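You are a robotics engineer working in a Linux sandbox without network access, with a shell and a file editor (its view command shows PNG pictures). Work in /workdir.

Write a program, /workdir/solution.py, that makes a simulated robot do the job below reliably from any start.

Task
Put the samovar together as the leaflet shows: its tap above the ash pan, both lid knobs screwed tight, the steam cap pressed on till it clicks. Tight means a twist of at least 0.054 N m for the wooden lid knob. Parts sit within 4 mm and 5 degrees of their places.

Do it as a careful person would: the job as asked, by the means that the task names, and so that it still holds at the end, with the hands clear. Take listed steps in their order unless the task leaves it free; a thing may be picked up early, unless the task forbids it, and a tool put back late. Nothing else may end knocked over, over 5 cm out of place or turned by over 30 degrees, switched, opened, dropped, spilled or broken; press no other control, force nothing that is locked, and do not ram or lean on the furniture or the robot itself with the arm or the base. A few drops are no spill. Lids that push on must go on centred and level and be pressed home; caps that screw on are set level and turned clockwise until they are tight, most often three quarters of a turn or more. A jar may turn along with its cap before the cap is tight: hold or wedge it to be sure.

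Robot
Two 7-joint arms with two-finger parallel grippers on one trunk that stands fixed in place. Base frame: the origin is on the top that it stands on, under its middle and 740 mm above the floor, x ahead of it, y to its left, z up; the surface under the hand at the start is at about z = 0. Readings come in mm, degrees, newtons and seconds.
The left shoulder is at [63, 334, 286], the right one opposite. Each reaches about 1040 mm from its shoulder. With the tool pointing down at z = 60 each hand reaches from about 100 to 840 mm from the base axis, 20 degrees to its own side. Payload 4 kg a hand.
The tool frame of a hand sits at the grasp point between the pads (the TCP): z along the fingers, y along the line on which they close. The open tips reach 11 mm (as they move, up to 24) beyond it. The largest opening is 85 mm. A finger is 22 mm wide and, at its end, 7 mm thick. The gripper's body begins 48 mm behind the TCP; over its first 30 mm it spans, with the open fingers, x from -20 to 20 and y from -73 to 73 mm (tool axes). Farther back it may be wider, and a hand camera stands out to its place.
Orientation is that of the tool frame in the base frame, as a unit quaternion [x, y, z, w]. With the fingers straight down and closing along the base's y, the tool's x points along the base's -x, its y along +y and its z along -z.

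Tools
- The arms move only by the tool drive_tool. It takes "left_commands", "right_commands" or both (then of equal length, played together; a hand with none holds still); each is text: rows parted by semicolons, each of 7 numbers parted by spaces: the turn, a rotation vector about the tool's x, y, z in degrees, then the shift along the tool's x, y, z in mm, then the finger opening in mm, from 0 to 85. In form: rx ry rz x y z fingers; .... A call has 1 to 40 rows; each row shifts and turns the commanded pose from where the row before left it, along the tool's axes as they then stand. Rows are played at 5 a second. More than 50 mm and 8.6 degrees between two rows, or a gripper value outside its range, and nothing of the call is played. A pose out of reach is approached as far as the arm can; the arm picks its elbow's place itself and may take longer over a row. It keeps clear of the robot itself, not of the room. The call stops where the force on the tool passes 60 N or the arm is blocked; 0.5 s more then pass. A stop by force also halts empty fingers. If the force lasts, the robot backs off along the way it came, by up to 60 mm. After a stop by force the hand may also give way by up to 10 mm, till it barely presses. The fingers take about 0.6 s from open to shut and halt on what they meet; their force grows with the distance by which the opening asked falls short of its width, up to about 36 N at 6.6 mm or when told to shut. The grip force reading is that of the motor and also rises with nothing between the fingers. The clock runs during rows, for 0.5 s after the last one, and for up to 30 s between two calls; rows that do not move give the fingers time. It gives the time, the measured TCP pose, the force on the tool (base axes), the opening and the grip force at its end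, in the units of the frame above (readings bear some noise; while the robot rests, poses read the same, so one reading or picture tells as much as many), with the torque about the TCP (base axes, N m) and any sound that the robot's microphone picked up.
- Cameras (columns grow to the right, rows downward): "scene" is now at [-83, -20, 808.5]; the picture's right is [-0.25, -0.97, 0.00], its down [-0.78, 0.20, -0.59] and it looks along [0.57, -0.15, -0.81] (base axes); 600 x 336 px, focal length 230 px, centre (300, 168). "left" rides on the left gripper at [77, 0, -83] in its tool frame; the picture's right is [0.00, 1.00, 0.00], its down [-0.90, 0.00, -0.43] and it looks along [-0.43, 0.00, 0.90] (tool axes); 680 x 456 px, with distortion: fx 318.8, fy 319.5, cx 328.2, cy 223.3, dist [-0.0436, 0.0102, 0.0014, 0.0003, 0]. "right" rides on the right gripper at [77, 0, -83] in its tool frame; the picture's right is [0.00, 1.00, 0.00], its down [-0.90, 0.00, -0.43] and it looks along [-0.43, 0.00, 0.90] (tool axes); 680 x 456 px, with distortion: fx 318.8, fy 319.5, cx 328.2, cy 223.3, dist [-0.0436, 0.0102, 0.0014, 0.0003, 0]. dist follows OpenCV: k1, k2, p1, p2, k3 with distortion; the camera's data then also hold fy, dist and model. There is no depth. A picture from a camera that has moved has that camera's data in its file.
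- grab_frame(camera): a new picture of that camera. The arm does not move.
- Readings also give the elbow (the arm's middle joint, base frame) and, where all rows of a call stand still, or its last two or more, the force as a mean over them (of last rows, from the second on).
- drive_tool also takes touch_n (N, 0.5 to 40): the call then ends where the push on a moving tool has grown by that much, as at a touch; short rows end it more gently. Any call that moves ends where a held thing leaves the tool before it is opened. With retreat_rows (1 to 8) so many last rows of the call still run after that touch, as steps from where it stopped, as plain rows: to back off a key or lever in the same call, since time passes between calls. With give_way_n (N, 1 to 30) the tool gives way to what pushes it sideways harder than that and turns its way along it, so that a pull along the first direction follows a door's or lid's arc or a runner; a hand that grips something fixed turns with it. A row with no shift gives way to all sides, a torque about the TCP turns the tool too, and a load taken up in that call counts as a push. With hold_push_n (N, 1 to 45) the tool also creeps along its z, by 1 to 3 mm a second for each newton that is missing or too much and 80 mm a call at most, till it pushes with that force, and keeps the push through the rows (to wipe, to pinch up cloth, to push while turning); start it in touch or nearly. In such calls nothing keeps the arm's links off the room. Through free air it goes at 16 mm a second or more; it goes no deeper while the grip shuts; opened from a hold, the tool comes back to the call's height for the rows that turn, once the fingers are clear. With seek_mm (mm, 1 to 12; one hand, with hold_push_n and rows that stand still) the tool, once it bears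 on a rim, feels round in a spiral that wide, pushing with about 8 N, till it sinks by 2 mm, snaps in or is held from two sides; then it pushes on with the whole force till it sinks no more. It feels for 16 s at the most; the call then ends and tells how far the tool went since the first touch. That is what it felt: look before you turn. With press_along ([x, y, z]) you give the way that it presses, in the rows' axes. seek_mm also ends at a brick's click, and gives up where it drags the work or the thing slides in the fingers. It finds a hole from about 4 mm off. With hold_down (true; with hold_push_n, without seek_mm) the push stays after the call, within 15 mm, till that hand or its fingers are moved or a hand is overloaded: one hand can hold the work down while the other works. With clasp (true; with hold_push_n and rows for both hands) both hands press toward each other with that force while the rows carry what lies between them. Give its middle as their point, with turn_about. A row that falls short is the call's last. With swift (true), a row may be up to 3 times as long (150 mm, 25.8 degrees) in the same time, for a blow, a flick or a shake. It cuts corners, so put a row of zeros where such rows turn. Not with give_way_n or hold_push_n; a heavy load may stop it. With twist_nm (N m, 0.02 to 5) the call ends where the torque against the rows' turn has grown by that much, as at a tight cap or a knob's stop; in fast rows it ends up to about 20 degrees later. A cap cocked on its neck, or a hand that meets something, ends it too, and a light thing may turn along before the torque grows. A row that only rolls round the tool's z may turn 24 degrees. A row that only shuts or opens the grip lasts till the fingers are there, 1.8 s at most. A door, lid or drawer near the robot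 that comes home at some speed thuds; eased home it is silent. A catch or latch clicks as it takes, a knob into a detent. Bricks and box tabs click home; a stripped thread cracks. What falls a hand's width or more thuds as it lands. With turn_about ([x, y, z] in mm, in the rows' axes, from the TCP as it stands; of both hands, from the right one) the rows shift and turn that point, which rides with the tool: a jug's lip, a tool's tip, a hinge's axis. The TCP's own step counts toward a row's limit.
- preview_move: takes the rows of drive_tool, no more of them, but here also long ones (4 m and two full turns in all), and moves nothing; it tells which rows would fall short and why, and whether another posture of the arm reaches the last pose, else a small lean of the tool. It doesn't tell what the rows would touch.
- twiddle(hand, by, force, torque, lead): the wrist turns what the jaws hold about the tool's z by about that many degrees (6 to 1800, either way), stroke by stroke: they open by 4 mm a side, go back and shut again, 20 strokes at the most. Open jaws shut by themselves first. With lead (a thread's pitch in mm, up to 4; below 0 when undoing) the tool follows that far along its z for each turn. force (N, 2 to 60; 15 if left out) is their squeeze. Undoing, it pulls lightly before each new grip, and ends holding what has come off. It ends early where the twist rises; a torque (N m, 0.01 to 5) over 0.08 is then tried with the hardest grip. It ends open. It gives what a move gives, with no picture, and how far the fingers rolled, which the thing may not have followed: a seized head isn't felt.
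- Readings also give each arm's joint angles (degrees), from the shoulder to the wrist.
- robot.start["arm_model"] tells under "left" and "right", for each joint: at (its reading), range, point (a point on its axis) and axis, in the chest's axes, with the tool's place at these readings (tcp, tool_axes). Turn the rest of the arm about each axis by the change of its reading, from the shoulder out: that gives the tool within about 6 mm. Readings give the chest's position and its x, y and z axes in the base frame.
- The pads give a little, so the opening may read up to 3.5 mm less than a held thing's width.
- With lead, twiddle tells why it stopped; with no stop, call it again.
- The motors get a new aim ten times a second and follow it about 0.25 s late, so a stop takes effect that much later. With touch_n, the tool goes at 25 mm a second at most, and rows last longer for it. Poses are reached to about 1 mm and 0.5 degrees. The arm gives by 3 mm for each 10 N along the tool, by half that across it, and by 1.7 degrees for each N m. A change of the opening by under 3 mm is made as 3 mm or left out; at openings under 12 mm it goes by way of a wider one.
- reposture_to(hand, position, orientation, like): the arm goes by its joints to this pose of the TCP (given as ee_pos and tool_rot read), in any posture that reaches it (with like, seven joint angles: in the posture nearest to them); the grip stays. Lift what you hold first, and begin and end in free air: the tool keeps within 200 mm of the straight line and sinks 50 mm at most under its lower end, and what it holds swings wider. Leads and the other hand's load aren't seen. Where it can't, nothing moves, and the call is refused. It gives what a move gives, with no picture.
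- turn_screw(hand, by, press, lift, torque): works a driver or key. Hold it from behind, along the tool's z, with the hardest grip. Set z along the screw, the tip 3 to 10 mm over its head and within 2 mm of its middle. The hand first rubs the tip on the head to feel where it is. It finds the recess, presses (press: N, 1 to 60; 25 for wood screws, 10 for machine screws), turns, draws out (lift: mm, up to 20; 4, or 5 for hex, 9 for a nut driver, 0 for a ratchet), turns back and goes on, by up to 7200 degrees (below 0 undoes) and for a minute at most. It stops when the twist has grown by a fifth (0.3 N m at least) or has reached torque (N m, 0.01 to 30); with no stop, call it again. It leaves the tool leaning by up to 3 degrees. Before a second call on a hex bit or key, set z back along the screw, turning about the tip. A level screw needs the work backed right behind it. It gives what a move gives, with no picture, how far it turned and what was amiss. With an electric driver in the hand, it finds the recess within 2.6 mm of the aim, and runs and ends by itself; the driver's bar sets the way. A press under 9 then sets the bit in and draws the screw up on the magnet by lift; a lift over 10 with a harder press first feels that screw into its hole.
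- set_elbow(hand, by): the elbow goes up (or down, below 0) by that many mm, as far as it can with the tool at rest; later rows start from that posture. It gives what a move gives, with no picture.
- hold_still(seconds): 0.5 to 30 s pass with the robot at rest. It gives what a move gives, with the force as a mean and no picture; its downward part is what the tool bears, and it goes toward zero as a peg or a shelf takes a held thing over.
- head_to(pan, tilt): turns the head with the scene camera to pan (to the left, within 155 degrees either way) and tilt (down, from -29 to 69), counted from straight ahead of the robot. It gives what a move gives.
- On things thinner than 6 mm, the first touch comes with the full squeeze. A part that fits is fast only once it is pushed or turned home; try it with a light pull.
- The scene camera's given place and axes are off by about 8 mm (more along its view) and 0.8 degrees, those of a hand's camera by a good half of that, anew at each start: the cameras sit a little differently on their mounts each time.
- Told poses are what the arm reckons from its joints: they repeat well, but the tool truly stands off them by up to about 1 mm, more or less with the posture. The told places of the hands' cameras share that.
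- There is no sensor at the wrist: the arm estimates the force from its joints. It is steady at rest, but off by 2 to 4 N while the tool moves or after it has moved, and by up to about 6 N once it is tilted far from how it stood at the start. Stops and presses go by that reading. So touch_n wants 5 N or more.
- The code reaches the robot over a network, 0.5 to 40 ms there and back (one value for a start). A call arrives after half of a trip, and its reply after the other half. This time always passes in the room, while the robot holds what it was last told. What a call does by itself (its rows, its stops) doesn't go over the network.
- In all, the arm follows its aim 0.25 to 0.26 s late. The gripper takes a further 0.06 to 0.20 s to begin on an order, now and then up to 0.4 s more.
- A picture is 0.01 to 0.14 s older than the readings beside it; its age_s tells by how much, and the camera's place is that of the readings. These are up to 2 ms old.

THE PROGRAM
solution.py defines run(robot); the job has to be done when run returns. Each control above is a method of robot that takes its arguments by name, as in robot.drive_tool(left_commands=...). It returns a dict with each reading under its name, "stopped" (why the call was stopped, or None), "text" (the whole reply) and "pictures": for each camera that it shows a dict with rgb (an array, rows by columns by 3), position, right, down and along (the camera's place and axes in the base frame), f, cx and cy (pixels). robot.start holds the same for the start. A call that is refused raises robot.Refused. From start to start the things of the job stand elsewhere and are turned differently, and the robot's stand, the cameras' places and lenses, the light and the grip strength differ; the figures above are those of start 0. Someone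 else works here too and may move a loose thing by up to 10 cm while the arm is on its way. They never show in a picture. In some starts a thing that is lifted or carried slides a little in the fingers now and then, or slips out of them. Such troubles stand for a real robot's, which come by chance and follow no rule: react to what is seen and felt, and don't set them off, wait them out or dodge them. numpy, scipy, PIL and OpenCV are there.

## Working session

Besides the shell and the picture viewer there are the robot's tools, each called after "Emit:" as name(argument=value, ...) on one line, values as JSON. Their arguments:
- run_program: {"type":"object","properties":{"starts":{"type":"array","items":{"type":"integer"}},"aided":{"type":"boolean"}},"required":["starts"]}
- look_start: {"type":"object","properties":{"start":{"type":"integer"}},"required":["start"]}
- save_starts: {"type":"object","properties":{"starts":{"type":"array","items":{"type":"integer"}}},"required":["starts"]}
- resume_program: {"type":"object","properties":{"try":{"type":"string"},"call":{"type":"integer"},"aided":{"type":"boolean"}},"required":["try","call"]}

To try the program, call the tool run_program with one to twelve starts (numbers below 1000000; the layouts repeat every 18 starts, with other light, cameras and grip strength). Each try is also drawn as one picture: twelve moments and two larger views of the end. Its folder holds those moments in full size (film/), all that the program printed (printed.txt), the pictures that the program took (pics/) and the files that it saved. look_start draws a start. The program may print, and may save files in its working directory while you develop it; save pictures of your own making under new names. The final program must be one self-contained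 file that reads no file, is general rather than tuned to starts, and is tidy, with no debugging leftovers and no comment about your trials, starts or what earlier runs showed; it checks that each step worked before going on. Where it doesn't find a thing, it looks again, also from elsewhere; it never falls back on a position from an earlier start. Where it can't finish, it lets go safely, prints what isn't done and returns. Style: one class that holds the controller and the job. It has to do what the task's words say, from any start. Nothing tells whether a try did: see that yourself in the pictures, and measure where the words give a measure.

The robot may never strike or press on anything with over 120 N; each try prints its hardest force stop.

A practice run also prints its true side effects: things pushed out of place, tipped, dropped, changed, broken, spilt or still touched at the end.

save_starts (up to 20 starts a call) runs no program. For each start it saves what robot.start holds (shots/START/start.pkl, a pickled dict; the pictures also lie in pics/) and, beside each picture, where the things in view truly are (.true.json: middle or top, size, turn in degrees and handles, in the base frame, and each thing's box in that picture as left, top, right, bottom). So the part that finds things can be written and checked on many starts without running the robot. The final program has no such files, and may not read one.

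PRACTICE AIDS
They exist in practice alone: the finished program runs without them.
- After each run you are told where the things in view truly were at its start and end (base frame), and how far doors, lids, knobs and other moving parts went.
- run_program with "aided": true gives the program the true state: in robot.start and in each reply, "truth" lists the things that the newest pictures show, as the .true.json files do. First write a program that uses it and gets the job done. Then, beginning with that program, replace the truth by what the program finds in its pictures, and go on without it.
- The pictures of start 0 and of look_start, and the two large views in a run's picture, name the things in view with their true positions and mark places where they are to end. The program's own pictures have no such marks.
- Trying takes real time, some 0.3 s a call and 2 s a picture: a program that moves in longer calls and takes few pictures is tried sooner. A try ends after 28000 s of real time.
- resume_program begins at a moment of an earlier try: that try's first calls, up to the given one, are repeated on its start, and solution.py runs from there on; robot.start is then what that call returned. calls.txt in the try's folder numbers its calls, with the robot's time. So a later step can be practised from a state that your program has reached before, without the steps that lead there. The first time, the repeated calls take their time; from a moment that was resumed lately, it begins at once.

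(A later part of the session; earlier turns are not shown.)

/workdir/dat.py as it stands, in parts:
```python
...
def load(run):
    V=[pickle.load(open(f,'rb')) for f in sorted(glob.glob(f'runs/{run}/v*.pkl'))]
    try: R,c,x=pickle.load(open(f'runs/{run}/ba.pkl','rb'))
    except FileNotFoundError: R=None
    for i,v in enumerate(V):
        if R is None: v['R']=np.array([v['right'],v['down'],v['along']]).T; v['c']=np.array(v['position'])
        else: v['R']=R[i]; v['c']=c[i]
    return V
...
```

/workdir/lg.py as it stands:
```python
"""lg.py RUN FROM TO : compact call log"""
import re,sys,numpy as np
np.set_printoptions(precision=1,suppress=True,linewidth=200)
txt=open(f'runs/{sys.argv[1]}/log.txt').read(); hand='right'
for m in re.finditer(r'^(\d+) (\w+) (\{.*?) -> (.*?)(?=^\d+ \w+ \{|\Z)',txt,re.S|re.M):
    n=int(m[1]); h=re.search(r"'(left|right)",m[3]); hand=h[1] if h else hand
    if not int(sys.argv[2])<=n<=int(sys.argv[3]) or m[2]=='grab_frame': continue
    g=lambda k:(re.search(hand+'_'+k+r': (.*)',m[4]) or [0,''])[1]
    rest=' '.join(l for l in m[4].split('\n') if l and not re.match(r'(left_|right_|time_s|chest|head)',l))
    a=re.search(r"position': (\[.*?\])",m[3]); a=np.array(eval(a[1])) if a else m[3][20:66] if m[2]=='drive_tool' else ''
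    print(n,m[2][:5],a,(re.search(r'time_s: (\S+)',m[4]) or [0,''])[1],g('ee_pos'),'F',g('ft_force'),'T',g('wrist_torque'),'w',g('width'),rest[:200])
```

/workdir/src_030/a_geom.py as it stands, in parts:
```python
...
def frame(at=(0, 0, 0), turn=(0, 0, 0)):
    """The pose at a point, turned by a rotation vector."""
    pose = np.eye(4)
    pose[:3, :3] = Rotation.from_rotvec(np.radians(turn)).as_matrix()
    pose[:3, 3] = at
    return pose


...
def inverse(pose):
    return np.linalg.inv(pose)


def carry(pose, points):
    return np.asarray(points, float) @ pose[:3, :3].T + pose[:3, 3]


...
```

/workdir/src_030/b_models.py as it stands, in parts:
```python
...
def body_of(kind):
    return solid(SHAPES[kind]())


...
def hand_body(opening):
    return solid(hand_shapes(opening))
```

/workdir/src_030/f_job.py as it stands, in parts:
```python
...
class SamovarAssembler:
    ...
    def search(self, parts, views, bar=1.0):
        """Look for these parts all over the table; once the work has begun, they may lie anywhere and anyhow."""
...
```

```bash
cd /workdir; cat src/e_steps.py; cat xb.py; cat build.py; cat ln.sh
```

```text
# ---------------------------------------------------------------- the leaflet's steps

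ALL_ROUND = tuple(range(0, 360, 30))
TENTHS = tuple(range(0, 360, 36))
HALVES = (0, 180)


def step(name, base, seat, depth, grips, alike=(0,), **more):
    """A part's seat on its base, how deep it goes in, its grips, and the turns that leave it looking alike.

    It may also have a way in other than downward, a height at which it rests proud until it is fastened, a choice of
    spins at its seat, a firmer push, another aim beyond its seat or short of it, less slack to slide in the fingers,
    another way left at which it may be let go, play on its seat, and a place where one finger nudges it round.
    """
    usual = dict(kind=name, way=-UP, proud=0.0, spins=alike, push=5, beyond=4.5, slack=16, short=depth / 2, play=0,
                 nudges=[])
    return Record(name=name, base=base, seat=np.array(seat), depth=depth, grips=grips, alike=alike, **{**usual, **more})


def varied(record, **changes):
    return Record(**{**vars(record), **changes})


def pinches(at, width, bite, yaws=(0,), leans=(0, -10, 10, -20, 20), roll=0, spare=14, about=(0,), cost=0):
    """Grips as tool poses in the part's frame, with the finger tips a bite beyond the point that they pinch.

    A part that is held by its middle is a little nearer to the camera's side than its outline suggests.
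    """
    return [Record(pose=upright((0, 0, 0), turn) @ pointing_down(at, yaw, lean, roll if yaw < 180 else -roll)
                   @ frame(UP * (bite - finger_reach(width))), width=width, cost=cost + abs(lean) / 4,
                   pinch=frame(UP * (finger_reach(width) - bite), (0, -lean, 0)),
                   bias=frame((0 if any(at[:2]) else 0.7, 0, 0)),
                   opening=min(width + spare, 85), release=min(width + spare - 6, 85))
            for turn in about for yaw in yaws for lean in leans]


STEPS = [
    step('ash pan', 'foot', (0, -19.3, 20), 69, way=np.array([0.0, 1.0, 0.0]),
         grips=[*pinches((0, -41, 13), 15.8, 7, [90], (-10, -15, -20)),
                *pinches((0, -41, 13), 15.8, 7, [270], (10, 15, 20))], beyond=-24, slack=10, short=39),
    step('grate', 'foot', (0, 0, 62.5), 21.5, pinches((0, 0, 20), 14, 12), TENTHS),
    step('boiler', 'foot', (0, 0, 72.3), 12, pinches((0, 60.6, 115), 3, 20, HALVES, (0, -10, 10), roll=8, spare=28,
                                                     about=(0, 45, 135, 180, 225, 315)),
         spins=(1,), beyond=-5, short=7.5, nudges=pinches((0, -120, 28), 8.5, 8, [90], (-10, -20), spare=20)),
    step('tap plug', 'boiler', (0, -95, 28.7), 21.3, pinches((0, 0, 38), 27.8, 7, [90]), HALVES),
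    step('flue pipe', 'boiler', (0, 0, 19.7), 13, pinches((0, 0, 138), 41.8, 13), ALL_ROUND),
    step('lid', 'boiler', (0, 0, 118), 43, pinches((0, 0, 16), 49.6, 2.5, range(45, 360, 90), [0]), slack=4,
         short=3.3),
    step('steam cap', 'lid', (0, 44, 12.5), 7, pinches((0, 0, 9), 15.8, 5), ALL_ROUND,
         proud=2.2, spins=(90, 270), push=12, beyond=6.6, slack=9, short=2.4),
    *[step(side + ' knob', 'lid', (x, 0, 12.5), 9, pinches((0, 0, 16), 20.8, 8, leans=[0]), ALL_ROUND,
           kind='knob', proud=4.2, spins=HALVES, push=12, beyond=6.6, slack=12, short=2.4)
      for side, x in (('left', -47), ('right', 47))],
    step('crown', 'flue pipe', (0, 0, 135.8), 14, pinches((0, 0, 36), 76.6, 9), ALL_ROUND),
    step('teapot', 'crown', (0, 0, 33.7), 7, play=0.8,
         grips=[*pinches((55.5, 0, 35), 8, 14, [0], (0, -10, 10)), *pinches((55.5, 0, 35), 8, 14, [180], [0], cost=8)]),
    step('strainer', 'teapot', (0, 0, 34.3), 31.7, pinches((0, 0, 37), 53.8, 4), ALL_ROUND, play=0.6),
    step('teapot lid', 'strainer', (0, 0, 34.3), 6.3, pinches((0, 0, 24), 13.4, 5.5), ALL_ROUND, slack=8, play=0.8),
]

FOOT = step('foot', 'foot', (0, 0, 0), 0, pinches((0, 39, 83), 5, 14, HALVES, (0, -10, 10), spare=20,
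                                                  about=range(0, 360, 45)))


# Where else a part can be pinched: the point, the width there, the yaws and the roll of the closing line,
# and the turns about the part's axis at which the same holds.
SITES = {'ash pan': [((0, -41, 13), 15.8, (90, 270), roll, (0,)) for roll in (0, 90)]
         + [((0, 10, 11), 58.4, (90, 270), 0, (0,))],
         'tap plug': [((0, 0, 42), 5.2, (0,), 0, HALVES), ((0, 0, 38), 27.8, (90,), 0, HALVES),
                      ((0, 0, 19.5), 16.8, (0,), 0, ALL_ROUND)],
         'boiler': [((0, 60, 119), 5, HALVES, 8, ALL_ROUND)],
         'teapot': [((x, 0, 38), width, HALVES, 0, (0,)) for x, width in ((66, 8), (-61, 11))],
         **{kind: [((0, 0, z), width, (0,), 0, ALL_ROUND) for z, width in sites] for kind, sites in {
             'grate': [(20, 14), (2.3, 72.6)], 'flue pipe': [(z, 41.8) for z in (110, 138, 75, 38)],
             'lid': [(16, 49.6)], 'steam cap': [(9.5, 15.8)], 'knob': [(16, 20.8)], 'crown': [(36, 76.6), (7, 49.2)],
             'strainer': [(36.2, 53.8), (15, 44.5)], 'teapot lid': [(24, 13.4), (7, 52)]}.items()}}
SITES['steam cap'].append(((0, 0, 8.7), 17.3, (0,), 90, (0,)))
SITES['knob'].append(((0, 0, 12.8), 25.6, (0,), 90, (0,)))


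@lru_cache(maxsize=None)
def all_grips(kind):
    return [varied(grip, cost=rank, bias=np.eye(4)) for rank, (at, width, yaws, roll, about) in enumerate(SITES[kind])
            for grip in pinches(at, width, 6, yaws, range(-165, 181, 15), roll, 12, about)]


def leaves_room(points, grip):
    """Whether a part's points, given in the tool frame, lie where neither the fingers nor the palm go."""
    x, y, z = np.abs(points[:, 0]), np.abs(points[:, 1]), finger_reach(grip.width) - points[:, 2]
    fingers = (x < 11) & (z > 0) & (y > grip.width / 2 + 1.8) & (y < grip.opening / 2 + 15)
    return not (fingers | (z > 40) & (x < 21 + 1.2 * (z - 40)) & (y < 80)).any()


def salvage(step, pose, goal):
    """The step with all grips that a part allows as it rests now, for bringing it to rest like the goal."""
    grips, floor = [], floor_under(step.kind, pose)
    for grip in all_grips(step.kind):
        tool = pose @ grip.pose
        slant, slope = 180 - tilt_of(tool), abs(tool[2, 1])
        if slant < 70 and slope < 0.75:
            rise = max(0, floor + 1.5 - carry(tool, finger_tips(grip.width) + finger_tips(grip.opening))[:, 2].min())
            held = inverse(pose) @ raised(tool, rise)
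            if rise < 7 and leaves_room(carry(inverse(held), body_of(step.kind).skin), grip):
                grips.append(varied(grip, pose=held, cost=grip.cost + rise / 2 + slant / 20 + 20 * slope))
    any_spin = tilt_of(goal) < 1 or len(step.alike) > 2
    return varied(step, grips=grips, alike=(0,), spins=ALL_ROUND if any_spin else (0,))


def approach(step, grip, pose):
    """From the grip on a part to where the hand is well clear of it: upward, as far as the closing line allows."""
    tool = pose @ grip.pose
    height = carry(pose, body_of(step.kind).rows[:, :3])[:, 2].max() + 45 - tool[2, 3]
    return unit(UP - tool[:3, 1] * tool[2, 1]) * max(height, 12 - step.depth * step.way[2])
import random
class TimeUp(Exception): pass
class Slipper(Dev):
    due = None; victims = []
    def take(s, plan):
        super().take(plan); name = plan.step.name; s.due = None
        if name in s.victims and tilt_of(s.held.part.pose) < 10 and s.held.part.pose[2, 3] < 15:
            s.victims.remove(name); s.due = s.rng.uniform(30, 400)
    def insert(s, step, spin):
        s.due = None; return super().insert(step, spin)
    def set_down(s, spot):
        s.due = None; return super().set_down(spot)
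    def slip(s, hand, poses):
        s.due = None; w = min(85, s.held.width + 14); name = s.held.part.name
        rows = [[*turn_of(inverse(a) @ b), *(inverse(a) @ b)[:3, 3], w if k >= len(poses) - 3 else 0] for k, (a, b) in enumerate(zip(poses, poses[1:]))] + [[0] * 6 + [w]] * 3
        s.state = s.robot.drive_tool(**{hand + '_commands': ';'.join(' '.join('%.3f' % v for v in r) for r in rows)}); s.aim[hand] = s.tool(hand)
        s.say('FORCED SLIP', name, (poses[max(len(poses) - 2, 0)] @ s.held.pose)[:3, 3]); s.opening[hand] = 0; Dev.drive(s, hand, [np.eye(4)])
        s.let_go_known = True; held = s.held; s.let_go(); s.lose(held.part, 'it slipped out of the fingers (forced)')
    def reposture(s, hand, pose, angles, halvings=2):
        if s.held and s.due is not None:
            qs = np.linspace(s.state[hand + '_joint angles'], angles, 200); keep = [(qs[0], arm_at(hand, qs[0])[0])]
            for q in qs[1:]:
                P = arm_at(hand, q)[0]
                if distance(P, keep[-1][1]) > 18 or np.linalg.norm(turn_of(inverse(P) @ keep[-1][1])) > 6: keep.append((q, P))
            far = np.cumsum([0] + [distance(a[1] @ s.held.pose, b[1] @ s.held.pose) for a, b in zip(keep, keep[1:])])
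            if far[-1] > s.due and len(keep) > 2:
                k = min(int(np.searchsorted(far, s.due)) + 1, len(keep) - 1); j = max(k - 4, 0); s.due = None
                if j: super().reposture(hand, keep[j][1], keep[j][0].tolist())
                s.slip(hand, [p for q, p in keep[j:k + 1]])
            s.due -= far[-1]
        return super().reposture(hand, pose, angles, halvings)
    def drive(s, hand, steps, **options):
        if s.held and s.due is not None and not options:
            poses = list(accumulate([s.aim[hand], *steps], np.matmul)); far = np.cumsum([0] + [distance(a, b) for a, b in zip(poses, poses[1:])])
            if far[-1] > s.due and len(steps) > 2: s.slip(hand, poses[:int(np.searchsorted(far, s.due)) + 2])
            s.due -= far[-1]
        return super().drive(hand, steps, **options)
    def recover(s):
        if s.state['time_s'] > CAP: raise TimeUp
        super().recover()
CAP = 1300
def experiment(d):
    d.__class__ = Slipper
    d.survey(); d.rng = rng = random.Random(int(d.foot.pose[0, 3] * 1000)); role = rng.random() < 0.67; names = [st.name for st in STEPS]
    d.victims = (rng.sample(names[:4], 1) + rng.sample(names[4:7], 2) + rng.sample(names[9:], 2)) if role else rng.sample(names[7:9], 1) + rng.sample(names[9:], 1)
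    d.say('ROLE', role, d.victims); print('role', role, d.victims)
    def foot_test():
        spot = moved(d.foot.pose, (95, 0, 0)); plan = d.plan_move(FOOT, d.foot.pose, spot)
        if plan: d.move_to(spot, plan); print('foot returned', d.return_foot())
    try:
        if not role:
            try: d.find_front(); foot_test()
            except Setback as e: print('foot test', e); d.recover()
        for step in STEPS:
            if role and step.kind == 'knob' or not d.parts[step.base].seated: continue
            if d.state['time_s'] > CAP: raise TimeUp
            try:
                d.persist(step.name, partial(d.put_on, step)); d.undone.remove(step.name)
                if step.name in ('right knob', STEPS[-1].name): d.persist('alignment', d.square_up)
            except DeadEnd as e:
                d.say('DEADEND', e); print('DEADEND', e)
    except TimeUp: print('time up')
    d.finish(); print('undone', d.undone)
"""build.py [experiment.py [state.pkl]] : no arguments makes the final file"""
import sys,glob,base64
s=''.join(open(f).read() for f in sorted(glob.glob('src/*.py')))
if len(sys.argv)>1:
    s+=open('dev.py').read()+'\nSTATE = %r\n'%(base64.b64encode(open(sys.argv[2],'rb').read()).decode() if len(sys.argv)>2 else '')+open(sys.argv[1]).read()
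compile(s,'solution.py','exec'); open('solution.py','w').write(s); print(len(s.splitlines()),'lines')
#!/bin/bash
# ln.sh RUN [regex]
grep -E "${2:-.}" runs/$1/lines.txt | sed 's/stopped in row/row/; s/(right hand).*//; s/(left hand).*//; s/  */ /g; s/\[ /[/g; s/ \]/]/g; s/-0\. /0 /g; s/\. / /g; s/\.\]/]/g' | cut -c1-${3:-170}
```

```bash
cd /workdir; cat dev.py | head -120; ./ln.sh 030_start240 'FORCED|Setback|DEADEND|knob' | head -50
```

```text
# ================================================================ practice only
import pickle, base64, time
np.set_printoptions(precision=1, suppress=True, linewidth=200)
TRUE = {'samovar foot': 'foot', 'fire grate': 'grate', 'samovar boiler': 'boiler', 'flue pipe': 'flue pipe', 'boiler lid': 'lid',
        'teapot crown': 'crown', 'porcelain teapot': 'teapot', 'tea strainer': 'strainer', 'teapot lid': 'teapot lid', 'ash pan': 'ash pan',
        'tap plug': 'tap plug', 'wooden lid knob': 'knob', 'steam cap': 'steam cap', 'samovar leaflet': 'leaflet'}
OFFSET = {'boiler': (0, -27.7), 'teapot': (-0.3, 0)}
def true_pose(t):
    kind = TRUE[t['name']]
    return upright([*t['centre'][:2], t['foot_top_z'][0]], t['yaw']) @ frame([*-np.array(OFFSET.get(kind, (0, 0))), 0])
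class Spy:
    def __init__(s, robot, n=0): s.r, s.n, s.start, s.Refused, s.truth, s.log = robot, n, robot.start, robot.Refused, [], []; s.wall = {}; s.cpu = []; s.c0 = time.process_time(); s.owner = None
    def __getattr__(s, k):
        def call(**kw):
            s.n += 1; t0 = time.time(); s.cpu.append(time.process_time() - s.c0)
            try: r = getattr(s.r, k)(**kw)
            except s.Refused as e:
                s.n -= 1; s.owner.say('REFUSED', k, str(e)[:150]); raise
            s.wall[k] = s.wall.get(k, 0) + time.time() - t0; s.c0 = time.process_time()
            if r.get('truth'): s.truth = r['truth']
            s.log.append('%d %s %s -> %s' % (s.n, k, str(kw)[:260], r['text'][:1600] if k != 'grab_frame' else ''))
            heard = re.findall(r'heard:.*', r['text'])
            if heard or k == 'twiddle' and r['stopped'] or k == 'reposture_to' and r['stopped']: s.owner.say('EVENT', k, heard, str(r['stopped'])[:70], re.findall(r'rolled: \S+', r['text']))
            return r
        return call
class Dev(SamovarAssembler):
    loud = False
    def __init__(s, robot):
        super().__init__(Spy(robot)); s.robot.owner = s; s.shots = []; s.lines = []; s.ctx = ''
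    def say(s, *a):
        line = ' '.join(str(x) for x in (s.robot.n, *a)); s.lines.append(line)
        if s.loud: print(line)
    def err(s, part, pose):
        ts = [t for t in s.robot.truth if TRUE.get(t['name']) == part.kind]
        if not ts: return ''
        t = min(ts, key=lambda t: np.linalg.norm(true_pose(t)[:3, 3] - pose[:3, 3]))
        if t['tilt'] > 6 or tilt_of(pose) > 6: return 'cerr %s t%d/%.0f' % (carry(pose, (part.body.rows[:, :3].min(0) + part.body.rows[:, :3].max(0)) / 2) - t['centre'], t['tilt'], tilt_of(pose))
        return 'err %s %s t%d' % ((pose - true_pose(t))[:3, 3], '' if part.kind not in ('foot', 'ash pan', 'boiler', 'lid', 'tap plug', 'teapot') else '%.1f' % wrap(yaw_of(pose) - t['yaw']), t['tilt'])
    def measure(s, part, views, leeway, reach):
        import sys
        found = super().measure(part, views, leeway, reach)
        if not found.sure and found.seen and s.robot.truth:
            ts = [true_pose(t) for t in s.robot.truth if TRUE.get(t['name']) == part.kind and t['tilt'] < 4]
            if any(distance(t, found.pose) < 3 for t in ts) and sys._getframe(1).f_code.co_name != 'confirm': s.say('FALSE ALARM')
        s.say(sys._getframe(1).f_code.co_name, part.name, '%.2f/%d' % (found.score, found.seen), (found.pose - part.pose)[:3, 3], 'y%.1f t%.1f' % (wrap(yaw_of(found.pose) - yaw_of(part.pose)), tilt_of(found.pose)), s.err(part, found.pose))
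        return found
    def see_load(s, view):
        before = s.held.shown; found = super().see_load(view); h = s.held; c = inverse(view.tool @ h.grip.pinch) @ found.pose @ inverse(before) @ h.grip.pinch
        s.say(' load', h.part.name, '%.2f/%.2f/%d' % (found.score, h.score, found.seen), 'w%.1f' % s.state[h.hand + '_width'], c[:3, 3], turn_of(c), 'ADOPT' * (h.shown is not before), s.err(h.part, h.part.pose), 'stop' * bool(s.state['stopped']), 'lag', ((s.aim[h.hand] - view.tool) @ h.pose)[:3, 3])
        return found
    def examine(s, part):
        r0 = rest_at(part.kind, part.pose).tilt; best = super().examine(part)
        s.say('examine', part.name, 'was', r0, 'now', rest_at(part.kind, best.pose).tilt, '%.2f/%d' % (best.score, best.seen), 'tilt %.0f' % tilt_of(best.pose), 'floor %.1f' % carry(best.pose, part.body.rows[:, :3])[:, 2].min(), 'lost' * part.lost, s.err(part, best.pose))
        return best
    def set_down(s, spot):
        part = s.held.part; hand = s.held.hand; super().set_down(spot); s.look(hand); s.say(' down', part.name, 'tilt %.0f' % tilt_of(spot), s.err(part, spot))
    def take(s, plan):
        step = plan.step
        s.say('PLAN', step.name, 't%.0f' % s.state['time_s'], plan.hand, 'gc', plan.grip.cost, 'turn', plan.turn, 'spin', plan.spin, 'cost %.1f' % plan.cost)
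        super().take(plan); h = s.held
        s.say(' grip', 'w%.1f' % h.width, 'F', s.state[h.hand + '_grip_force'], '%.2f' % h.score, (h.pose - inverse(h.grip.pose))[:3, 3], s.err(h.part, s.tool(h.hand) @ h.pose))
    def insert(s, step, spin):
        n = len(s.shots); h = s.held; seat = s.seat_of(step, spin); s.say(' lag', ((s.aim[h.hand] - s.tool(h.hand)) @ h.pose)[:3, 3]); r = super().insert(step, spin)
        s.say(' in', s.held.part.name, 'pecks', (len(s.shots) - n) // 2, (s.held.part.pose - seat)[:3, 3], 'F', s.state[s.held.hand + '_ft_force']); return r
    def search(s, parts, views, bar=1.0):
        super().search(parts, views, bar)
        s.say('search', len(views), 't%.0f' % s.state['time_s'], 'missing', [p.name for p in parts if p.lost], [(p.name, p.pose[:3, 3].round().tolist()) for p in parts if not p.lost and len(parts) < 4])
    def survey(s):
        super().survey(); s.say('mounts', {h: m.change.round(1).tolist() for h, m in s.mounts.items()}, 'leaflet', len(s.leaflet))
    def find_front(s):
        super().find_front(); s.say('front', s.foot.pose[:3, 3], '%.1f' % yaw_of(s.foot.pose), s.err(s.foot, s.foot.pose))
    def persist(s, name, action):
        def logged():
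            try: action()
            except Setback as e:
                s.say('SETBACK', name, e); raise
            finally: s.dump()
        s.mark(); super().persist(name, logged)
    def twists(s):
        T = {TRUE.get(t['name']): t['yaw'] for t in s.robot.truth}
        return ' '.join('%s %.1f/%s' % (st.name, s.twist(st, s.parts[st.name].pose), '%.0f' % wrap(T[st.kind] - T['foot'], 360 / len(st.alike)) if st.kind in T and 'foot' in T else '?') for st in STEPS if st.kind in ('boiler', 'tap plug', 'lid', 'teapot') and s.parts[st.name].seated)
    def review(s):
        super().review(); s.say('REVIEW t%.0f' % s.state['time_s'], s.twists())
    def turn_back(s, step):
        s.say('TURN', step.name, '%.1f' % s.twist(step, s.parts[step.name].pose)); r = super().turn_back(step); s.say(' turned', r); return r
    def screw_tight(s, hand):
        n = s.robot.n; super().screw_tight(hand); s.say(' screwed', (s.robot.n - n - 1) // 2, 'strokes')
    def look(s, hand):
        n = s.robot.n + 1
        s.shots.append(dict(n=n, hand=hand, tool=s.tool(hand), w=s.state[hand + '_width'], mount=s.mounts[hand].change.copy(),
                            poses={k: None if p.lost else p.pose for k, p in s.parts.items()}, seated=[k for k, p in s.parts.items() if p.seated], joined=[k for k, p in s.parts.items() if p.joined], held=s.held and s.held.part.name, inhand=s.held and s.held.pose))
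        try: v = super().look(hand)
        finally: s.shots[-1]['truth'] = s.robot.truth
        s.last = v; v.n = n
        return v
    def mark(s):
        pickle.dump(dict(n=s.robot.n, aim=s.aim, opening=s.opening, mounts={h: vars(m) for h, m in s.mounts.items()}, leaflet=s.leaflet.astype(np.float32), front=s.front_known,
                         parts={k: {a: b for a, b in vars(p).items() if a not in ('body', 'marks')} for k, p in s.parts.items()}, undone=s.undone), open('state%03d.pkl' % s.robot.n, 'wb'))
    def restore(s):
        d = pickle.loads(base64.b64decode(STATE)); s.robot.n = d['n']; s.opening = d['opening']; s.leaflet = d['leaflet']; s.front_known = d['front']; s.started = True
        for h, m in d['mounts'].items(): vars(s.mounts[h]).update(m)
        for k, p in d['parts'].items(): vars(s.parts[k]).update(p)
        s.state = s.robot.r.start; s.aim = d['aim']; s.undone = d['undone']
        for st in STEPS:
            if s.parts[st.name].joined: s.join(st)
    def dump(s):
        pickle.dump(s.shots, open('shots.pkl', 'wb')); open('log.txt', 'w').write('\n'.join(s.robot.log)); open('lines.txt', 'w').write('\n'.join(s.lines))
def run(robot):
    d = Dev(robot)
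    try:
        if STATE: d.restore()
        experiment(d)
    except Exception:
        import traceback; print(re.sub(r"\n    .*", "", traceback.format_exc())[-900:])
    finally:
        d.say('end t%.0f' % d.state['time_s'], 'wall', {k: round(v) for k, v in d.robot.wall.items()}, 'cpu', round(sum(d.robot.cpu)), 'MB', __import__('resource').getrusage(0).ru_maxrss // 1024); d.dump()
42 ROLE False ['left knob', 'teapot']
416 PLAN left knob t689 right gc 0.0 turn 210 spin 180 cost 11.0
420 reach_for left knob 0.82/39 [-0.8 -0.6 -0] y0.1 t0.0 err [-0.7 -1.1 -0] t0
429 FORCED SLIP left knob [552.4 -176.2 248.4]
431 SETBACK left knob it slipped out of the fingers (forced)
441 search 4 t726 missing [] [('left knob', [650.0, -16.0, 29.0])]
448 examine left knob was 124 now 0 0.72/73 tilt 0 floor 8.0 err [-0.5 0.1 0] t0
448 PLAN left knob t748 right gc 0.0 turn 90 spin 0 cost 13.5
451 reach_for left knob 0.83/31 [-0.1 0.3 -0] y0.3 t0.0 err [-0.6 0.4 -0] t0
460 load left knob 0.85/0.77/26 w20.6 [0 0 -0.1] [0.1 -0.9 -0] err [-0.9 -0.6 0.2] t0 lag [-0.2 0.6 -0.4]
462 load left knob 0.47/0.77/27 w20.6 [0 0 -0] [0 0.7 0] err [-1 0.4 0.4] t0 lag [0.2 -0.1 0.4]
465 load left knob 0.68/0.77/27 w19.6 [0.1 -0.2 1.8] [0.3 -0.1 0] ADOPT err [-0.3 0.2 0.1] t0 lag [0 -0.2 -0.1]
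468 load left knob 0.65/0.77/27 w19.6 [0 -0.1 0.1] [0.1 0.4 0] err [-0.4 -0.3 0.4] t0 stop lag [-0.1 0.2 0]
468 in left knob pecks 1 [0.1 -0.4 -0.6] F [0.2, -0.2, 2.1]
523 confirm left knob 0.86/30 [-0.5 0 -0.1] y-0.3 t0.1 err [-0.1 0.1 -0.3] t0
523 PLAN right knob t1002 right gc 0.0 turn 120 spin 0 cost 10.8
527 reach_for right knob 0.00/33 [4.6 12.5 0] y-0.0 t0.0 err [172.4 189 -195] t0
527 SETBACK right knob it is not where it was
538 search 4 t1023 missing ['right knob'] []
547 search 8 t1037 missing ['right knob'] []
556 search 12 t1053 missing [] [('right knob', [486.0, -563.0, 0.0])]
563 examine right knob was 0 now 57 0.42/94 tilt 57 floor 8.0 lost cerr [12 -367.8 -195] t0/57
563 search 12 t1070 missing [] [('right knob', [486.0, -563.0, 0.0])]
571 examine right knob was 0 now 57 0.45/92 tilt 57 floor 8.0 lost cerr [12 -367.6 -195] t0/57
571 search 12 t1093 missing ['right knob'] []
580 search 16 t1111 missing ['right knob'] []
589 search 16 t1129 missing [] [('right knob', [292.0, 211.0, 18.0])]
596 examine right knob was 90 now 90 0.26/46 tilt 90 floor 0.0 lost 
596 search 16 t1147 missing [] [('right knob', [292.0, 211.0, 18.0])]
599 examine right knob was 90 now 124 0.26/40 tilt 124 floor 0.0 lost 
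599 search 16 t1153 missing ['right knob'] []
611 search 16 t1178 missing ['right knob'] []
624 search 16 t1205 missing ['right knob'] []
633 search 16 t1221 missing ['right knob'] []
645 search 16 t1244 missing ['right knob'] []
658 search 16 t1269 missing ['right knob'] []
667 search 16 t1284 missing ['right knob'] []
667 DEADEND the right knob cannot be found
```

```bash
cd /workdir; cat > tr.py <<'E'
"""tr.py RUN kind FROM TO : true places of a kind per shot (only when changed)"""
import sys,pickle,numpy as np
run,kind,a,b=sys.argv[1],sys.argv[2],int(sys.argv[3]),int(sys.argv[4])
last=None
for s in pickle.load(open('runs/%s/shots.pkl'%run,'rb')):
    if a<=s['n']<=b:
        cur=[(np.round(t['centre']).astype(int).tolist(),t['tilt']) for t in s.get('truth',[]) if kind in t['name']]
        if cur!=last: print(s['n'],cur)
        last=cur
E
python tr.py 030_start240 knob 0 540; echo; ./ln.sh 030_start241 'FORCED|SETBACK|DEADEND' | head; python tr.py 030_start241 knob 0 700|head -30; python lg.py 030_start240 426 432 | cut -c1-400
```

```text
5 [([646, -22, 21], 0), ([648, 33, 21], 0)]
7 [([648, 33, 21], 0)]
9 [([646, -22, 21], 0), ([648, 33, 21], 0)]
424 [([646, -22, 21], 0), ([648, 33, 22], 0)]
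435 [([646, -22, 21], 0), ([716, -149, -727], 180)]
455 [([645, -22, 21], 0), ([716, -149, -727], 180)]
460 [([540, -193, 277], 0), ([716, -149, -727], 180)]
462 [([479, -200, 276], 0), ([716, -149, -727], 180)]
465 [([479, -199, 228], 0), ([716, -149, -727], 180)]
468 [([479, -199, 219], 0), ([716, -149, -727], 180)]
523 [([478, -199, 216], 0), ([716, -149, -727], 180)]

284 FORCED SLIP left knob [628.1 -63 58.5]
286 SETBACK left knob it slipped out of the fingers (forced)
329 SETBACK left knob it is not where it was
472 SETBACK right knob it is not where it was
612 DEADEND the right knob cannot be found
646 FORCED SLIP teapot [445.4 12.6 27]
648 SETBACK teapot it slipped out of the fingers (forced)
7 [([640, -35, 21], 0), ([640, 20, 21], 0)]
289 [([1869, 242, -730], 90), ([640, 20, 21], 0)]
320 [([640, 20, 21], 0)]
324 [([1869, 242, -730], 90), ([640, 20, 21], 0)]
329 [([1869, 242, -730], 90), ([565, 82, 21], 0)]
338 [([565, 82, 21], 0)]
342 [([1869, 242, -730], 90), ([565, 82, 21], 0)]
345 [([565, 82, 21], 0)]
365 [([533, -259, 277], 0)]
367 [([471, -257, 277], 0)]
370 [([471, -257, 230], 0)]
373 [([472, -257, 223], 1)]
375 [([472, -257, 231], 1)]
378 [([473, -257, 224], 1)]
380 [([473, -257, 231], 1)]
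383 [([473, -256, 224], 1)]
385 [([473, -256, 230], 1)]
388 [([474, -257, 225], 1)]
390 [([474, -257, 230], 1)]
393 [([473, -256, 224], 1)]
395 [([473, -256, 231], 1)]
398 [([474, -259, 225], 1)]
400 [([474, -258, 231], 1)]
403 [([473, -257, 224], 1)]
405 [([472, -258, 231], 1)]
408 [([472, -255, 223], 2)]
410 [([471, -255, 231], 5)]
413 [([471, -257, 219], 0)]
468 [([470, -255, 216], 0)]
479 []
426 drive 0.000 0.000 -7.234 0.000 0.000 0.000 0.000;0.0 703.4 [647.0, 31.9, 63.4] F [-0.1, 0.1, 0.5] T [-0.35, 0.11, 0.03] w 19.2 right joints allow a turn about the tool's z of: [240.0, -140.0]
427 repos [616.8 -31.1 124.3] 705.3 [616.6, -31.4, 124.5] F [0.1, -0.4, -0.6] T [-0.11, -0.09, -0.01] w 19.2 
428 repos [ 576.4 -141.3  245. ] 707.6 [576.5, -140.5, 244.9] F [-0.1, 0.1, -0.3] T [-0.19, 0.08, 0.05] w 19.2 
429 drive -0.003 -0.010 -0.030 -11.025 -8.807 -11.867 0. 710.3 [542.0, -188.8, 291.3] F [0.9, -0.6, 1.0] T [-0.22, 0.17, 0.01] w 33.2 right joints allow a turn about the tool's z of: [300.0, -140.0] heard: thud, thud, thud
430 drive 0.000 0.000 0.000 0.000 0.000 0.000 0.000'} 711.5 [542.0, -188.9, 291.3] F [0.8, -0.5, 0.8] T [-0.23, 0.16, 0.01] w 0.0 right joints allow a turn about the tool's z of: [300.0, -140.0]
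431 drive 0.000 0.000 0.000 0.000 0.000 0.000 28.800'} 712.4 [542.0, -188.9, 291.3] F [0.9, -0.5, 0.7] T [-0.23, 0.17, 0.01] w 28.7 right joints allow a turn about the tool's z of: [300.0, -140.0]
432 drive 0.000 0.000 -7.829 0.000 0.000 0.000 85.000;0. 714.6 [542.3, -188.5, 290.8] F [0.1, -0.6, 0.4] T [-0.21, 0.08, -0.04] w 85.0 right joints allow a turn about the tool's z of: [350.0, -90.0]
```

```bash
cd /workdir; for r in 236 238 239; do echo == $r; ./ln.sh 030_start$r | awk '/FORCED SLIP (crown|boiler|steam cap)/{f=1} f{print; if(++n>14) exit}' | cut -c1-150; done
```

```text
== 236
295 FORCED SLIP steam cap [642.3 65.5 41.6]
297 SETBACK steam cap it slipped out of the fingers (forced)
311 search 4 t493 missing [] [('steam cap', [644.0, 71.0, 8.0])]
318 examine steam cap was 0 now 0 0.81/68 tilt 0 floor 8.0 err [-0.5 0.4 0] t0
318 PLAN steam cap t507 right gc 0.0 turn 270 spin 90 cost 19.0
323 reach_for steam cap 0.02/29 [9.7 -12.2 0] y-0.0 t0.0 err [82.1 -30.8 0] t0
323 SETBACK steam cap it is not where it was
335 search 4 t540 missing [] [('steam cap', [572.0, 90.0, 8.0])]
342 examine steam cap was 0 now 0 0.81/69 tilt 0 floor 8.0 err [-0.1 0.2 0] t0
342 PLAN steam cap t555 right gc 0.0 turn 270 spin 90 cost 18.9
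347 reach_for steam cap 0.79/34 [0.6 0 -0] y0.0 t0.0 err [0.5 0.2 -0] t0
351 grip w16.0 F 36.6 0.76 [1.1 0.1 -0.3] err [0.5 0.8 0] t0
358 load steam cap 0.71/0.76/18 w16.0 [0 0 -0.1] [0 0.2 0] err [-0.1 0.3 -0.2] t0 lag [0.3 -0.1 0]
360 load steam cap 0.71/0.76/18 w16.0 [0 0.1 -0.4] [0 0.1 0] err [-0.2 0.1 0] t0 lag [0.4 0.6 -0.2]
360 bring lid 0.63/545 [0.2 -0.5 -0.6] y0.0 t0.0 err [-0.3 0.6 -0.3] -0.1 t0
== 238
111 FORCED SLIP boiler [463.8 -263.7 111.2]
113 SETBACK boiler it slipped out of the fingers (forced)
123 search 4 t204 missing [] [('boiler', [487.0, -341.0, 50.0])]
130 examine boiler was 66 now 66 0.62/638 tilt 67 floor 6.2 cerr [0.3 0.5 -2.5] t66/67
130 PLAN boiler t222 right gc 2.5915593063427305 turn 0 spin 330 cost 14.3
134 reach_for boiler 0.64/386 [-0.9 -0.1 -0.1] y-0.2 t66.7 cerr [0 0.6 -3] t66/67
136 SETBACK boiler the fingers met something
138 PLAN boiler t247 right gc 4.570927212773915 turn 0 spin 330 cost 13.9
141 reach_for boiler 0.62/441 [0.1 0.4 0.1] y0.9 t66.7 cerr [0.2 1.2 -2.5] t66/67
143 SETBACK boiler the fingers met something
145 PLAN boiler t256 right gc 5.632623163963597 turn 0 spin 330 cost 15.1
148 reach_for boiler 0.62/383 [-0.2 0 0] y0.0 t66.7 cerr [0 1.2 -2.4] t66/67
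150 SETBACK boiler the fingers met something
152 PLAN boiler t266 right gc 2.591558902406783 turn 0 spin 330 cost 15.5
155 reach_for boiler 0.60/391 [0.9 -0.4 0] y1.3 t66.7 cerr [1.2 0.5 -2.4] t66/67
== 239
308 FORCED SLIP steam cap [586.7 170.3 77.8]
310 SETBACK steam cap it slipped out of the fingers (forced)
320 search 4 t555 missing [] [('steam cap', [645.0, 195.0, 16.0])]
327 examine steam cap was 90 now 90 0.82/74 tilt 90 floor 8.0 cerr [0.1 -0.9 0.9] t90/90
327 PLAN steam cap t570 left gc 3.6480762113533207 turn 0 spin 210 cost 24.9
330 reach_for steam cap 0.80/24 [-1.5 -0.2 -0] y-0.1 t90.0 cerr [-1.4 -1.1 0.9] t90/90
335 SETBACK steam cap the grip is not as it should be
337 PLAN steam cap t584 left gc 3.6480762158315585 turn 0 spin 210 cost 27.4
340 reach_for steam cap 0.81/22 [-0.2 -0.1 -0] y0.9 t90.0 cerr [-1.6 -1.3 0.8] t90/90
345 SETBACK steam cap the grip is not as it should be
347 PLAN steam cap t594 left gc 3.648076216231794 turn 0 spin 210 cost 39.3
350 reach_for steam cap 0.82/22 [0.3 0.2 -0] y0.1 t90.0 cerr [-1.3 -1.2 0.8] t90/90
355 SETBACK steam cap the grip is not as it should be
357 PLAN steam cap t604 left gc 3.6480762194055676 turn 0 spin 210 cost 87.3
360 reach_for steam cap 0.77/21 [-0.6 0.7 -0] y1.2 t90.0 cerr [-1.8 -0.6 0.8] t90/90
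```

```bash
cd /workdir; ./ln.sh 030_start236 | awk '/FORCED SLIP crown/{f=1} f{print; if(++n>9) exit}' | cut -c1-150; ./ln.sh 030_start236 crown | head -12;  python lg.py 030_start239 330 335 | cut -c1-200; python lg.py 030_start238 134 136 | cut -c1-260; cat v1.py | head -30
```

```text
386 FORCED SLIP crown [470.1 -107.6 249.1]
388 SETBACK crown it slipped out of the fingers (forced)
398 search 4 t636 missing [] [('crown', [315.0, -187.0, 41.0])]
405 examine crown was 180 now 180 0.72/556 tilt 180 floor 0.0 cerr [-184.5 -102.7 -209.6] t0/180
405 PLAN crown t652 right gc 2.500000000000002 turn 0 spin 30 cost 23.9
409 reach_for crown 0.63/285 [-0.6 -0.9 -0.3] y7.1 t180.0 cerr [-185.1 -103.6 -209.9] t0/180
413 grip w48.4 F 36.3 0.66 [0.3 0.1 1.7] cerr [-0.8 -0.7 -1] t180/180
420 load crown 0.63/0.66/208 w48.4 [0.1 0 -0.1] [0.4 -0.1 -0] cerr [-1 0.6 -1] t85/85 lag [-0.2 0.2 0.2]
426 down crown tilt 85 cerr [0.9 -5.2 7.2] t67/85
434 examine crown was 66 now 66 0.25/455 tilt 66 floor 7.3 lost cerr [9.1 -6 0.1] t67/66
44 ROLE True ['tap plug', 'flue pipe', 'steam cap', 'teapot', 'crown']
375 PLAN crown t602 right gc 0.0 turn 210 spin 90 cost 8.6
379 reach_for crown 0.65/335 [0.1 -1.4 -0] y-0.0 t0.0 err [0.2 0.1 -0] t0
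386 FORCED SLIP crown [470.1 -107.6 249.1]
388 SETBACK crown it slipped out of the fingers (forced)
398 search 4 t636 missing [] [('crown', [315.0, -187.0, 41.0])]
405 examine crown was 180 now 180 0.72/556 tilt 180 floor 0.0 cerr [-184.5 -102.7 -209.6] t0/180
405 PLAN crown t652 right gc 2.500000000000002 turn 0 spin 30 cost 23.9
409 reach_for crown 0.63/285 [-0.6 -0.9 -0.3] y7.1 t180.0 cerr [-185.1 -103.6 -209.9] t0/180
420 load crown 0.63/0.66/208 w48.4 [0.1 0 -0.1] [0.4 -0.1 -0] cerr [-1 0.6 -1] t85/85 lag [-0.2 0.2 0.2]
426 down crown tilt 85 cerr [0.9 -5.2 7.2] t67/85
434 examine crown was 66 now 66 0.25/455 tilt 66 floor 7.3 lost cerr [9.1 -6 0.1] t67/66
331 drive .010 -0.000 0.017 2.943 0.114 4.088 27.800;0.0 577.4 [625.3, 188.3, 53.4] F [0.8, -0.4, -0.3] T [-0.02, -0.09, 0.18] w 28.0 left joints allow a turn about the tool's z of: [110.0, -360.0]
332 drive .000 -0.000 0.000 2.255 0.000 3.906 27.800;0.0 579.0 [624.7, 188.5, 35.3] F [0.0, -0.1, 0.6] T [-0.1, -0.22, 0.03] w 28.0 left joints allow a turn about the tool's z of: [110.0, -360.0]
333 drive .000 0.000 0.000 0.000 0.000 0.000 0.000'} 579.9 [625.3, 188.4, 35.9] F [-0.1, -0.9, 0.9] T [0.07, -0.29, 0.06] w 14.8 left joints allow a turn about the tool's z of: [110.0, -360.0]
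335 drive .000 0.000 0.000 0.000 0.000 0.000 27.800'} 581.0 [625.3, 188.4, 35.9] F [-0.2, -1.1, 0.8] T [0.07, -0.28, 0.07] w 28.0 left joints allow a turn about the tool's z of: [110.0, -360.0]
135 drive 0.319 0.055 0.076 -2.954 0.256 3.695 17.000;0. 240.2 [430.8, -465.2, 205.3] F [1.4, -3.2, -0.3] T [0.46, 0.15, 0.0] w 17.0 right joints allow a turn about the tool's z of: [360.0, -110.0]
136 drive -0.000 -0.000 0.000 -2.832 0.076 3.857 17.000; 243.8 [433.0, -465.3, 142.9] F [-0.6, -4.4, -0.6] T [0.63, 0.08, -0.19] w 17.0 right joints allow a turn about the tool's z of: [360.0, -110.0] stopped in row 16 (right hand): the force on the tool chang
"""v1.py RUN part n n n ... : zoomed overlays of the logged poses"""
from off import *
import sys
run,name=sys.argv[1:3]; ns=[int(a) for a in sys.argv[3:]]; V=load_run(run,ns); ims=[]
for n in ns:
    v=V[n]; s=v.s; P=dict(s['poses'])
    if s['held']: P[s['held']]=s['tool']@s['inhand']
    names=[k for k in P if P[k] is not None and (k==name or np.linalg.norm((P[k]-P[name])[:2,3])<100)]
    items=[(body_of(kind_of(k)),P[k]) for k in names]
    a=overlay(v,items,names.index(name),340,30); b=overlay(v,[items[names.index(name)]],0,340,30)
    px=project(v,carry(P[name],body_of(kind_of(name)).rows[:,:3])); 
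    import copy
    ims.append(a)
    idx,w=shown_edges(v,*items[names.index(name)],[x for k,x in zip(names,items) if k!=name]); Q=project(v,carry(P[name],body_of(kind_of(name)).rows[idx,:3]))
    if len(Q):
        lo=Q.min(0)-30; hi=Q.max(0)+30; k=340/(hi-lo).max()
        ims.append(cv2.warpAffine(v.rgb[...,::-1].copy(),np.array([[-k,0,hi[0]*k],[0,-k,hi[1]*k]]),tuple(((hi-lo)*k).astype(int).tolist()),flags=cv2.INTER_CUBIC))
show(ims)
```

```bash
cd /workdir; python v1.py 030_start239 'steam cap' 330 334; cp pics/a.png pics/b.png; python v1.py 030_start238 boiler 128 130 134; python lg.py 030_start238 136 136 | cut -c1-700; grep -n "^136 " runs/030_start238/log.txt | cut -c1-200;  grep -A25 "^136 " runs/030_start238/log.txt | grep -i stopped | cut -c1-400
```

```text
136 drive -0.000 -0.000 0.000 -2.832 0.076 3.857 17.000; 243.8 [433.0, -465.3, 142.9] F [-0.6, -4.4, -0.6] T [0.63, 0.08, -0.19] w 17.0 right joints allow a turn about the tool's z of: [360.0, -110.0] stopped in row 16 (right hand): the force on the tool changed by as much as was asked; the commanded pose now lies on the row's line, a
2047:136 drive_tool {'right_commands': '-0.000 -0.000 0.000 -2.832 0.076 3.857 17.000;-0.000 -0.000 0.000 -2.832 0.076 3.857 17.000;-0.000 -0.000 0.000 -2.832 0.076 3.857 17.000;-0.000 -0.000 0.000 -2
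stopped in row 16 (right hand): the force on the tool changed by as much as was asked; the commanded pose now lies on the row's line, as far along as the tool gotTraceback (most recent call last):
  File "/workdir/v1.py", line 6, in <module>
    v=V[n]; s=v.s; P=dict(s['poses'])
      ~^^^
KeyError: 128
```

View /workdir/pics/b.png

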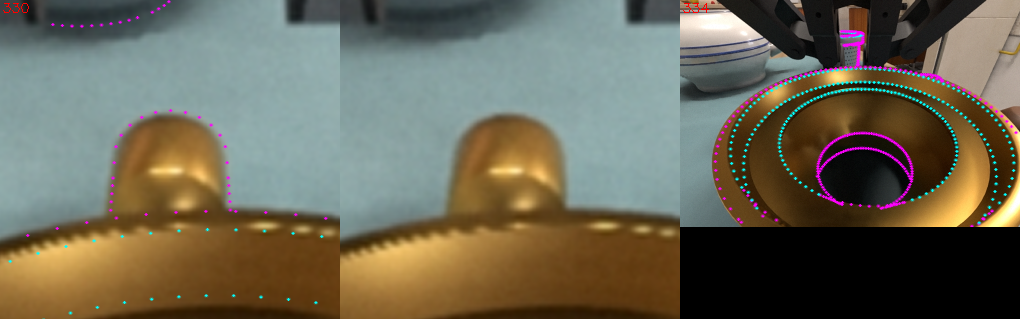

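View /workdir/pics/a.png

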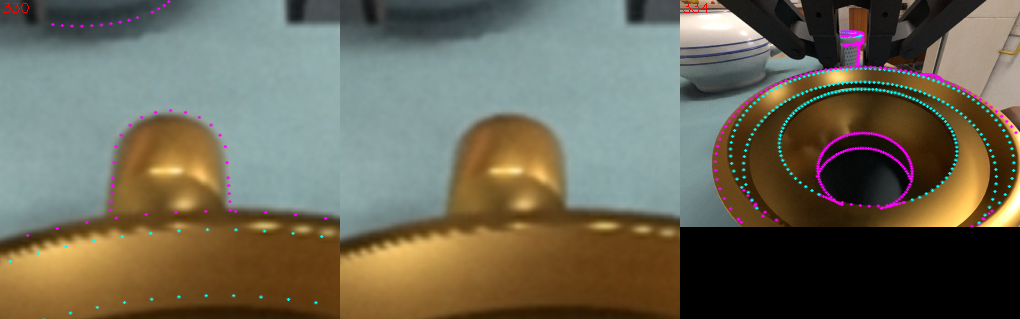

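```bash
cd /workdir; python - <<'E'
import pickle
print([s['n'] for s in pickle.load(open('runs/030_start238/shots.pkl','rb')) if 120<s['n']<150])
E
python v1.py 030_start238 boiler 130 134; python lg.py 030_start238 141 170 | grep -E 'stopped' | cut -c50-175
```

```text
[121, 123, 126, 130, 134, 141, 148]
17.000; 253.7 [543.6, -454.1, 157.7] F [-0.1, -3.1, 0.7] T [0.55, -0.06, -0.16] w 17.0 right joints allow a turn about the too
 17.000 263.5 [544.3, -457.4, 151.3] F [2.6, -4.0, 0.1] T [0.61, -0.02, 0.11] w 17.0 right joints allow a turn about the tool'
 17.000 274.0 [435.7, -466.5, 144.5] F [-0.9, -4.8, 0.6] T [0.42, -0.06, -0.25] w 17.0 right joints allow a turn about the too
.000;0. 290.6 [435.8, -464.7, 145.6] F [0.9, -2.7, 0.0] T [0.43, 0.07, 0.0] w 17.0 right joints allow a turn about the tool's 
```

View /workdir/pics/a.png

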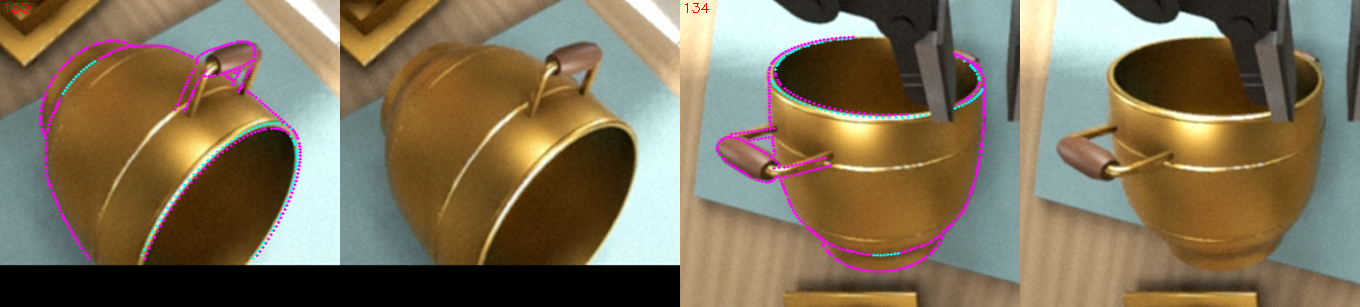

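```bash
cd /workdir; cat > tmp1.py <<'E'
from off import *
import re
S={s['n']:s for s in pickle.load(open('runs/030_start238/shots.pkl','rb'))}
log=open('runs/030_start238/log.txt').read()
for n,m in ((134,136),(141,143),(148,150)):
    t=re.search(r'\n%d drive_tool (.*?)\n%d '%(m,m+1),log,re.S).group(1)
    pos=np.array(eval(re.search(r'right_ee_pos: (\[.*?\])',t).group(1))); q=eval(re.search(r'right_tool_rot: (\[.*?\])',t).group(1))
    T=frame(pos); T[:3,:3]=Rotation.from_quat(q).as_matrix()
    P=S[n]['poses']['boiler']; b=body_of('boiler'); H=carry(T,hand_body(17).skin)
    d,i=cKDTree(carry(P,b.skin)).query(H); k=d.argmin()
    print(n,'tool in boiler',(inverse(P)@T)[:3,3].round(1),'z',(inverse(P)@T)[:3,2].round(2),'y',(inverse(P)@T)[:3,1].round(2),'gap %.1f'%d[k],'at tool',hand_body(17).skin[k].round(0),'boiler pt',b.skin[i[k]].round(0), 'zworld',T[:3,2].round(2))
E
python tmp1.py; sed -n 1,60p src/b_models.py | cut -c1-170
```

```text
134 tool in boiler [  9.8  69.4 150.5] z [-0.5  -0.13 -0.86] y [ 0.48 -0.86 -0.15] gap 1.2 at tool [10. 16. 22.] boiler pt [ 12.  58. 124.] zworld [-0.11  0.58 -0.81]
141 tool in boiler [ 70.  -23.4 150.5] z [-0.36 -0.36 -0.86] y [ 0.51 -0.85  0.14] gap 2.3 at tool [  6. -14.  24.] boiler pt [ 58. -18. 124.] zworld [ 0.15  0.61 -0.78]
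148 tool in boiler [ 63.1 -28.3 151.3] z [-0.16 -0.24 -0.96] y [ 0.5  -0.86  0.14] gap 1.9 at tool [  6. -14.  24.] boiler pt [ 58. -20. 124.] zworld [ 0.12  0.79 -0.6 ]


# ---------------------------------------------------------------- the kit
# Each part stands on z = 0 of its own frame; in the finished samovar all frames are turned alike,
# with the tap and the ash pan's front towards -y and the teapot's spout towards -x.

BOARD = 8.0


def foot_shapes():
    ball = [(0, 0), (5, 0), (9, 5), (9, 10), (6, 14), (0, 14)]
    return [block((-61, 61), (-61, 61), (14, 20)), block((-42, 42), (-42, 42), (44, 48)),
            block((-30.5, 30.5), (30, 42), (20, 44), crease=0),
            lathe([(30, 48), (41, 48), (41, 80), (41.8, 81), (41.8, 82.3), (40.5, 83.6), (38.7, 83.6), (37.4, 82.3),
                   (37.4, 62), (30, 62)]),
            *[block((side * 30.5, side * 42), (-42, 42), (20, 44)) for side in (-1, 1)],
            *[lathe(ball, (x, y, 0), crease=0) for x in (-51, 51) for y in (-51, 51)]]


def pan_shapes():
    handle = [(0, 0), (4, 0), (4, 6.5), (7.9, 10.4), (7.9, 18.3), (4, 21.4), (0, 21.4)]
    return [block((-29.2, 29.2), (-22.7, 46), (0, 22), crease=0.1), block((-34.6, 34.6), (-25.4, -22.7), (0, 25.4)),
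            lathe(handle, (0, -25.4, 13), (0, -1, 0), crease=0)]


def grate_shapes():
    slot = [(12.1, -1.9), (30, -1.9), (30, 1.9), (12.1, 1.9)]
    return [lathe([(0, 0), (36.3, 0), (36.3, 4.6), (3.8, 4.6), (3.8, 11), (7, 14), (7, 25.7), (6, 26.7), (0, 26.7)]),
            *[marking(slot, upright((0, 0, 4.6), yaw)) for yaw in range(0, 360, 36)]]


def boiler_shapes():
    shapes = [lathe([(43, 0), (46, 0), (46, 16), (54, 25), (61.5, 40), (64.4, 60), (65, 80), (64, 100), (60.5, 125),
                     (57.5, 125), (61, 100), (62, 70), (58, 42), (46.5, 17), (24.5, 17), (24.5, 29.5), (22, 29.5),
                     (22, 12), (43, 12)]),
              lathe([(0, 24.5), (9.8, 24.5), (9.8, 50), (6.8, 50), (6.8, 28), (0, 28)], (0, -95, 0)),
              *rod((0, -57, 38.4, 4.9), (0, -86, 38.4, 4.9)),
              *rod((0, -104, 36.7, 4), (0, -113.5, 34.8, 4), (0, -116.5, 29.5, 4), (0, -116.5, 12, 3.1))]
    for side in (-1, 1):
        grip = [(0, -15), (5, -15), (6, -9), (6, 9), (5, 15), (0, 15)]
        shapes.append(lathe(grip, (side * 88.7, 0, 105.3), (0, 1, 0), crease=0))
        for y in (-20.4, 20.4):
            shapes += rod((side * 60, y, 99, 2.1), (side * 84, y, 105.3, 2.1), (side * 88.7, 0.8 * y, 105.3, 2.1))
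    return shapes


def plug_shapes():
    key = [(4.8, 28), (13.9, 38), (10, 47.7), (0, 54), (-10, 47.7), (-13.9, 38), (-4.8, 28)]
    return [lathe([(0, 0), (5.9, 0), (5.9, 21.3), (8.4, 21.3), (8.4, 24), (4.1, 24), (4.1, 28), (0, 28)]),
            prism(key, -2.6, 2.6, frame(turn=(90, 0, 0)))]


def lid_shapes():
    return [lathe([(54, 0), (56.5, 0), (56.5, 6), (61.3, 6), (61.3, 9.1), (57, 12.5), (24.8, 12.5), (24.8, 18.6),
                   (21.7, 18.6), (21.7, 9), (54, 9)]),
            lathe([(0, 12), (4.7, 12), (4.7, 19), (0, 19)], (0, 44, 0)),
            *[lathe([(0, 12), (2.6, 12), (2.6, 21), (0, 21)], (x, 0, 0)) for x in (-47, 47)]]


def teapot_shapes():
```

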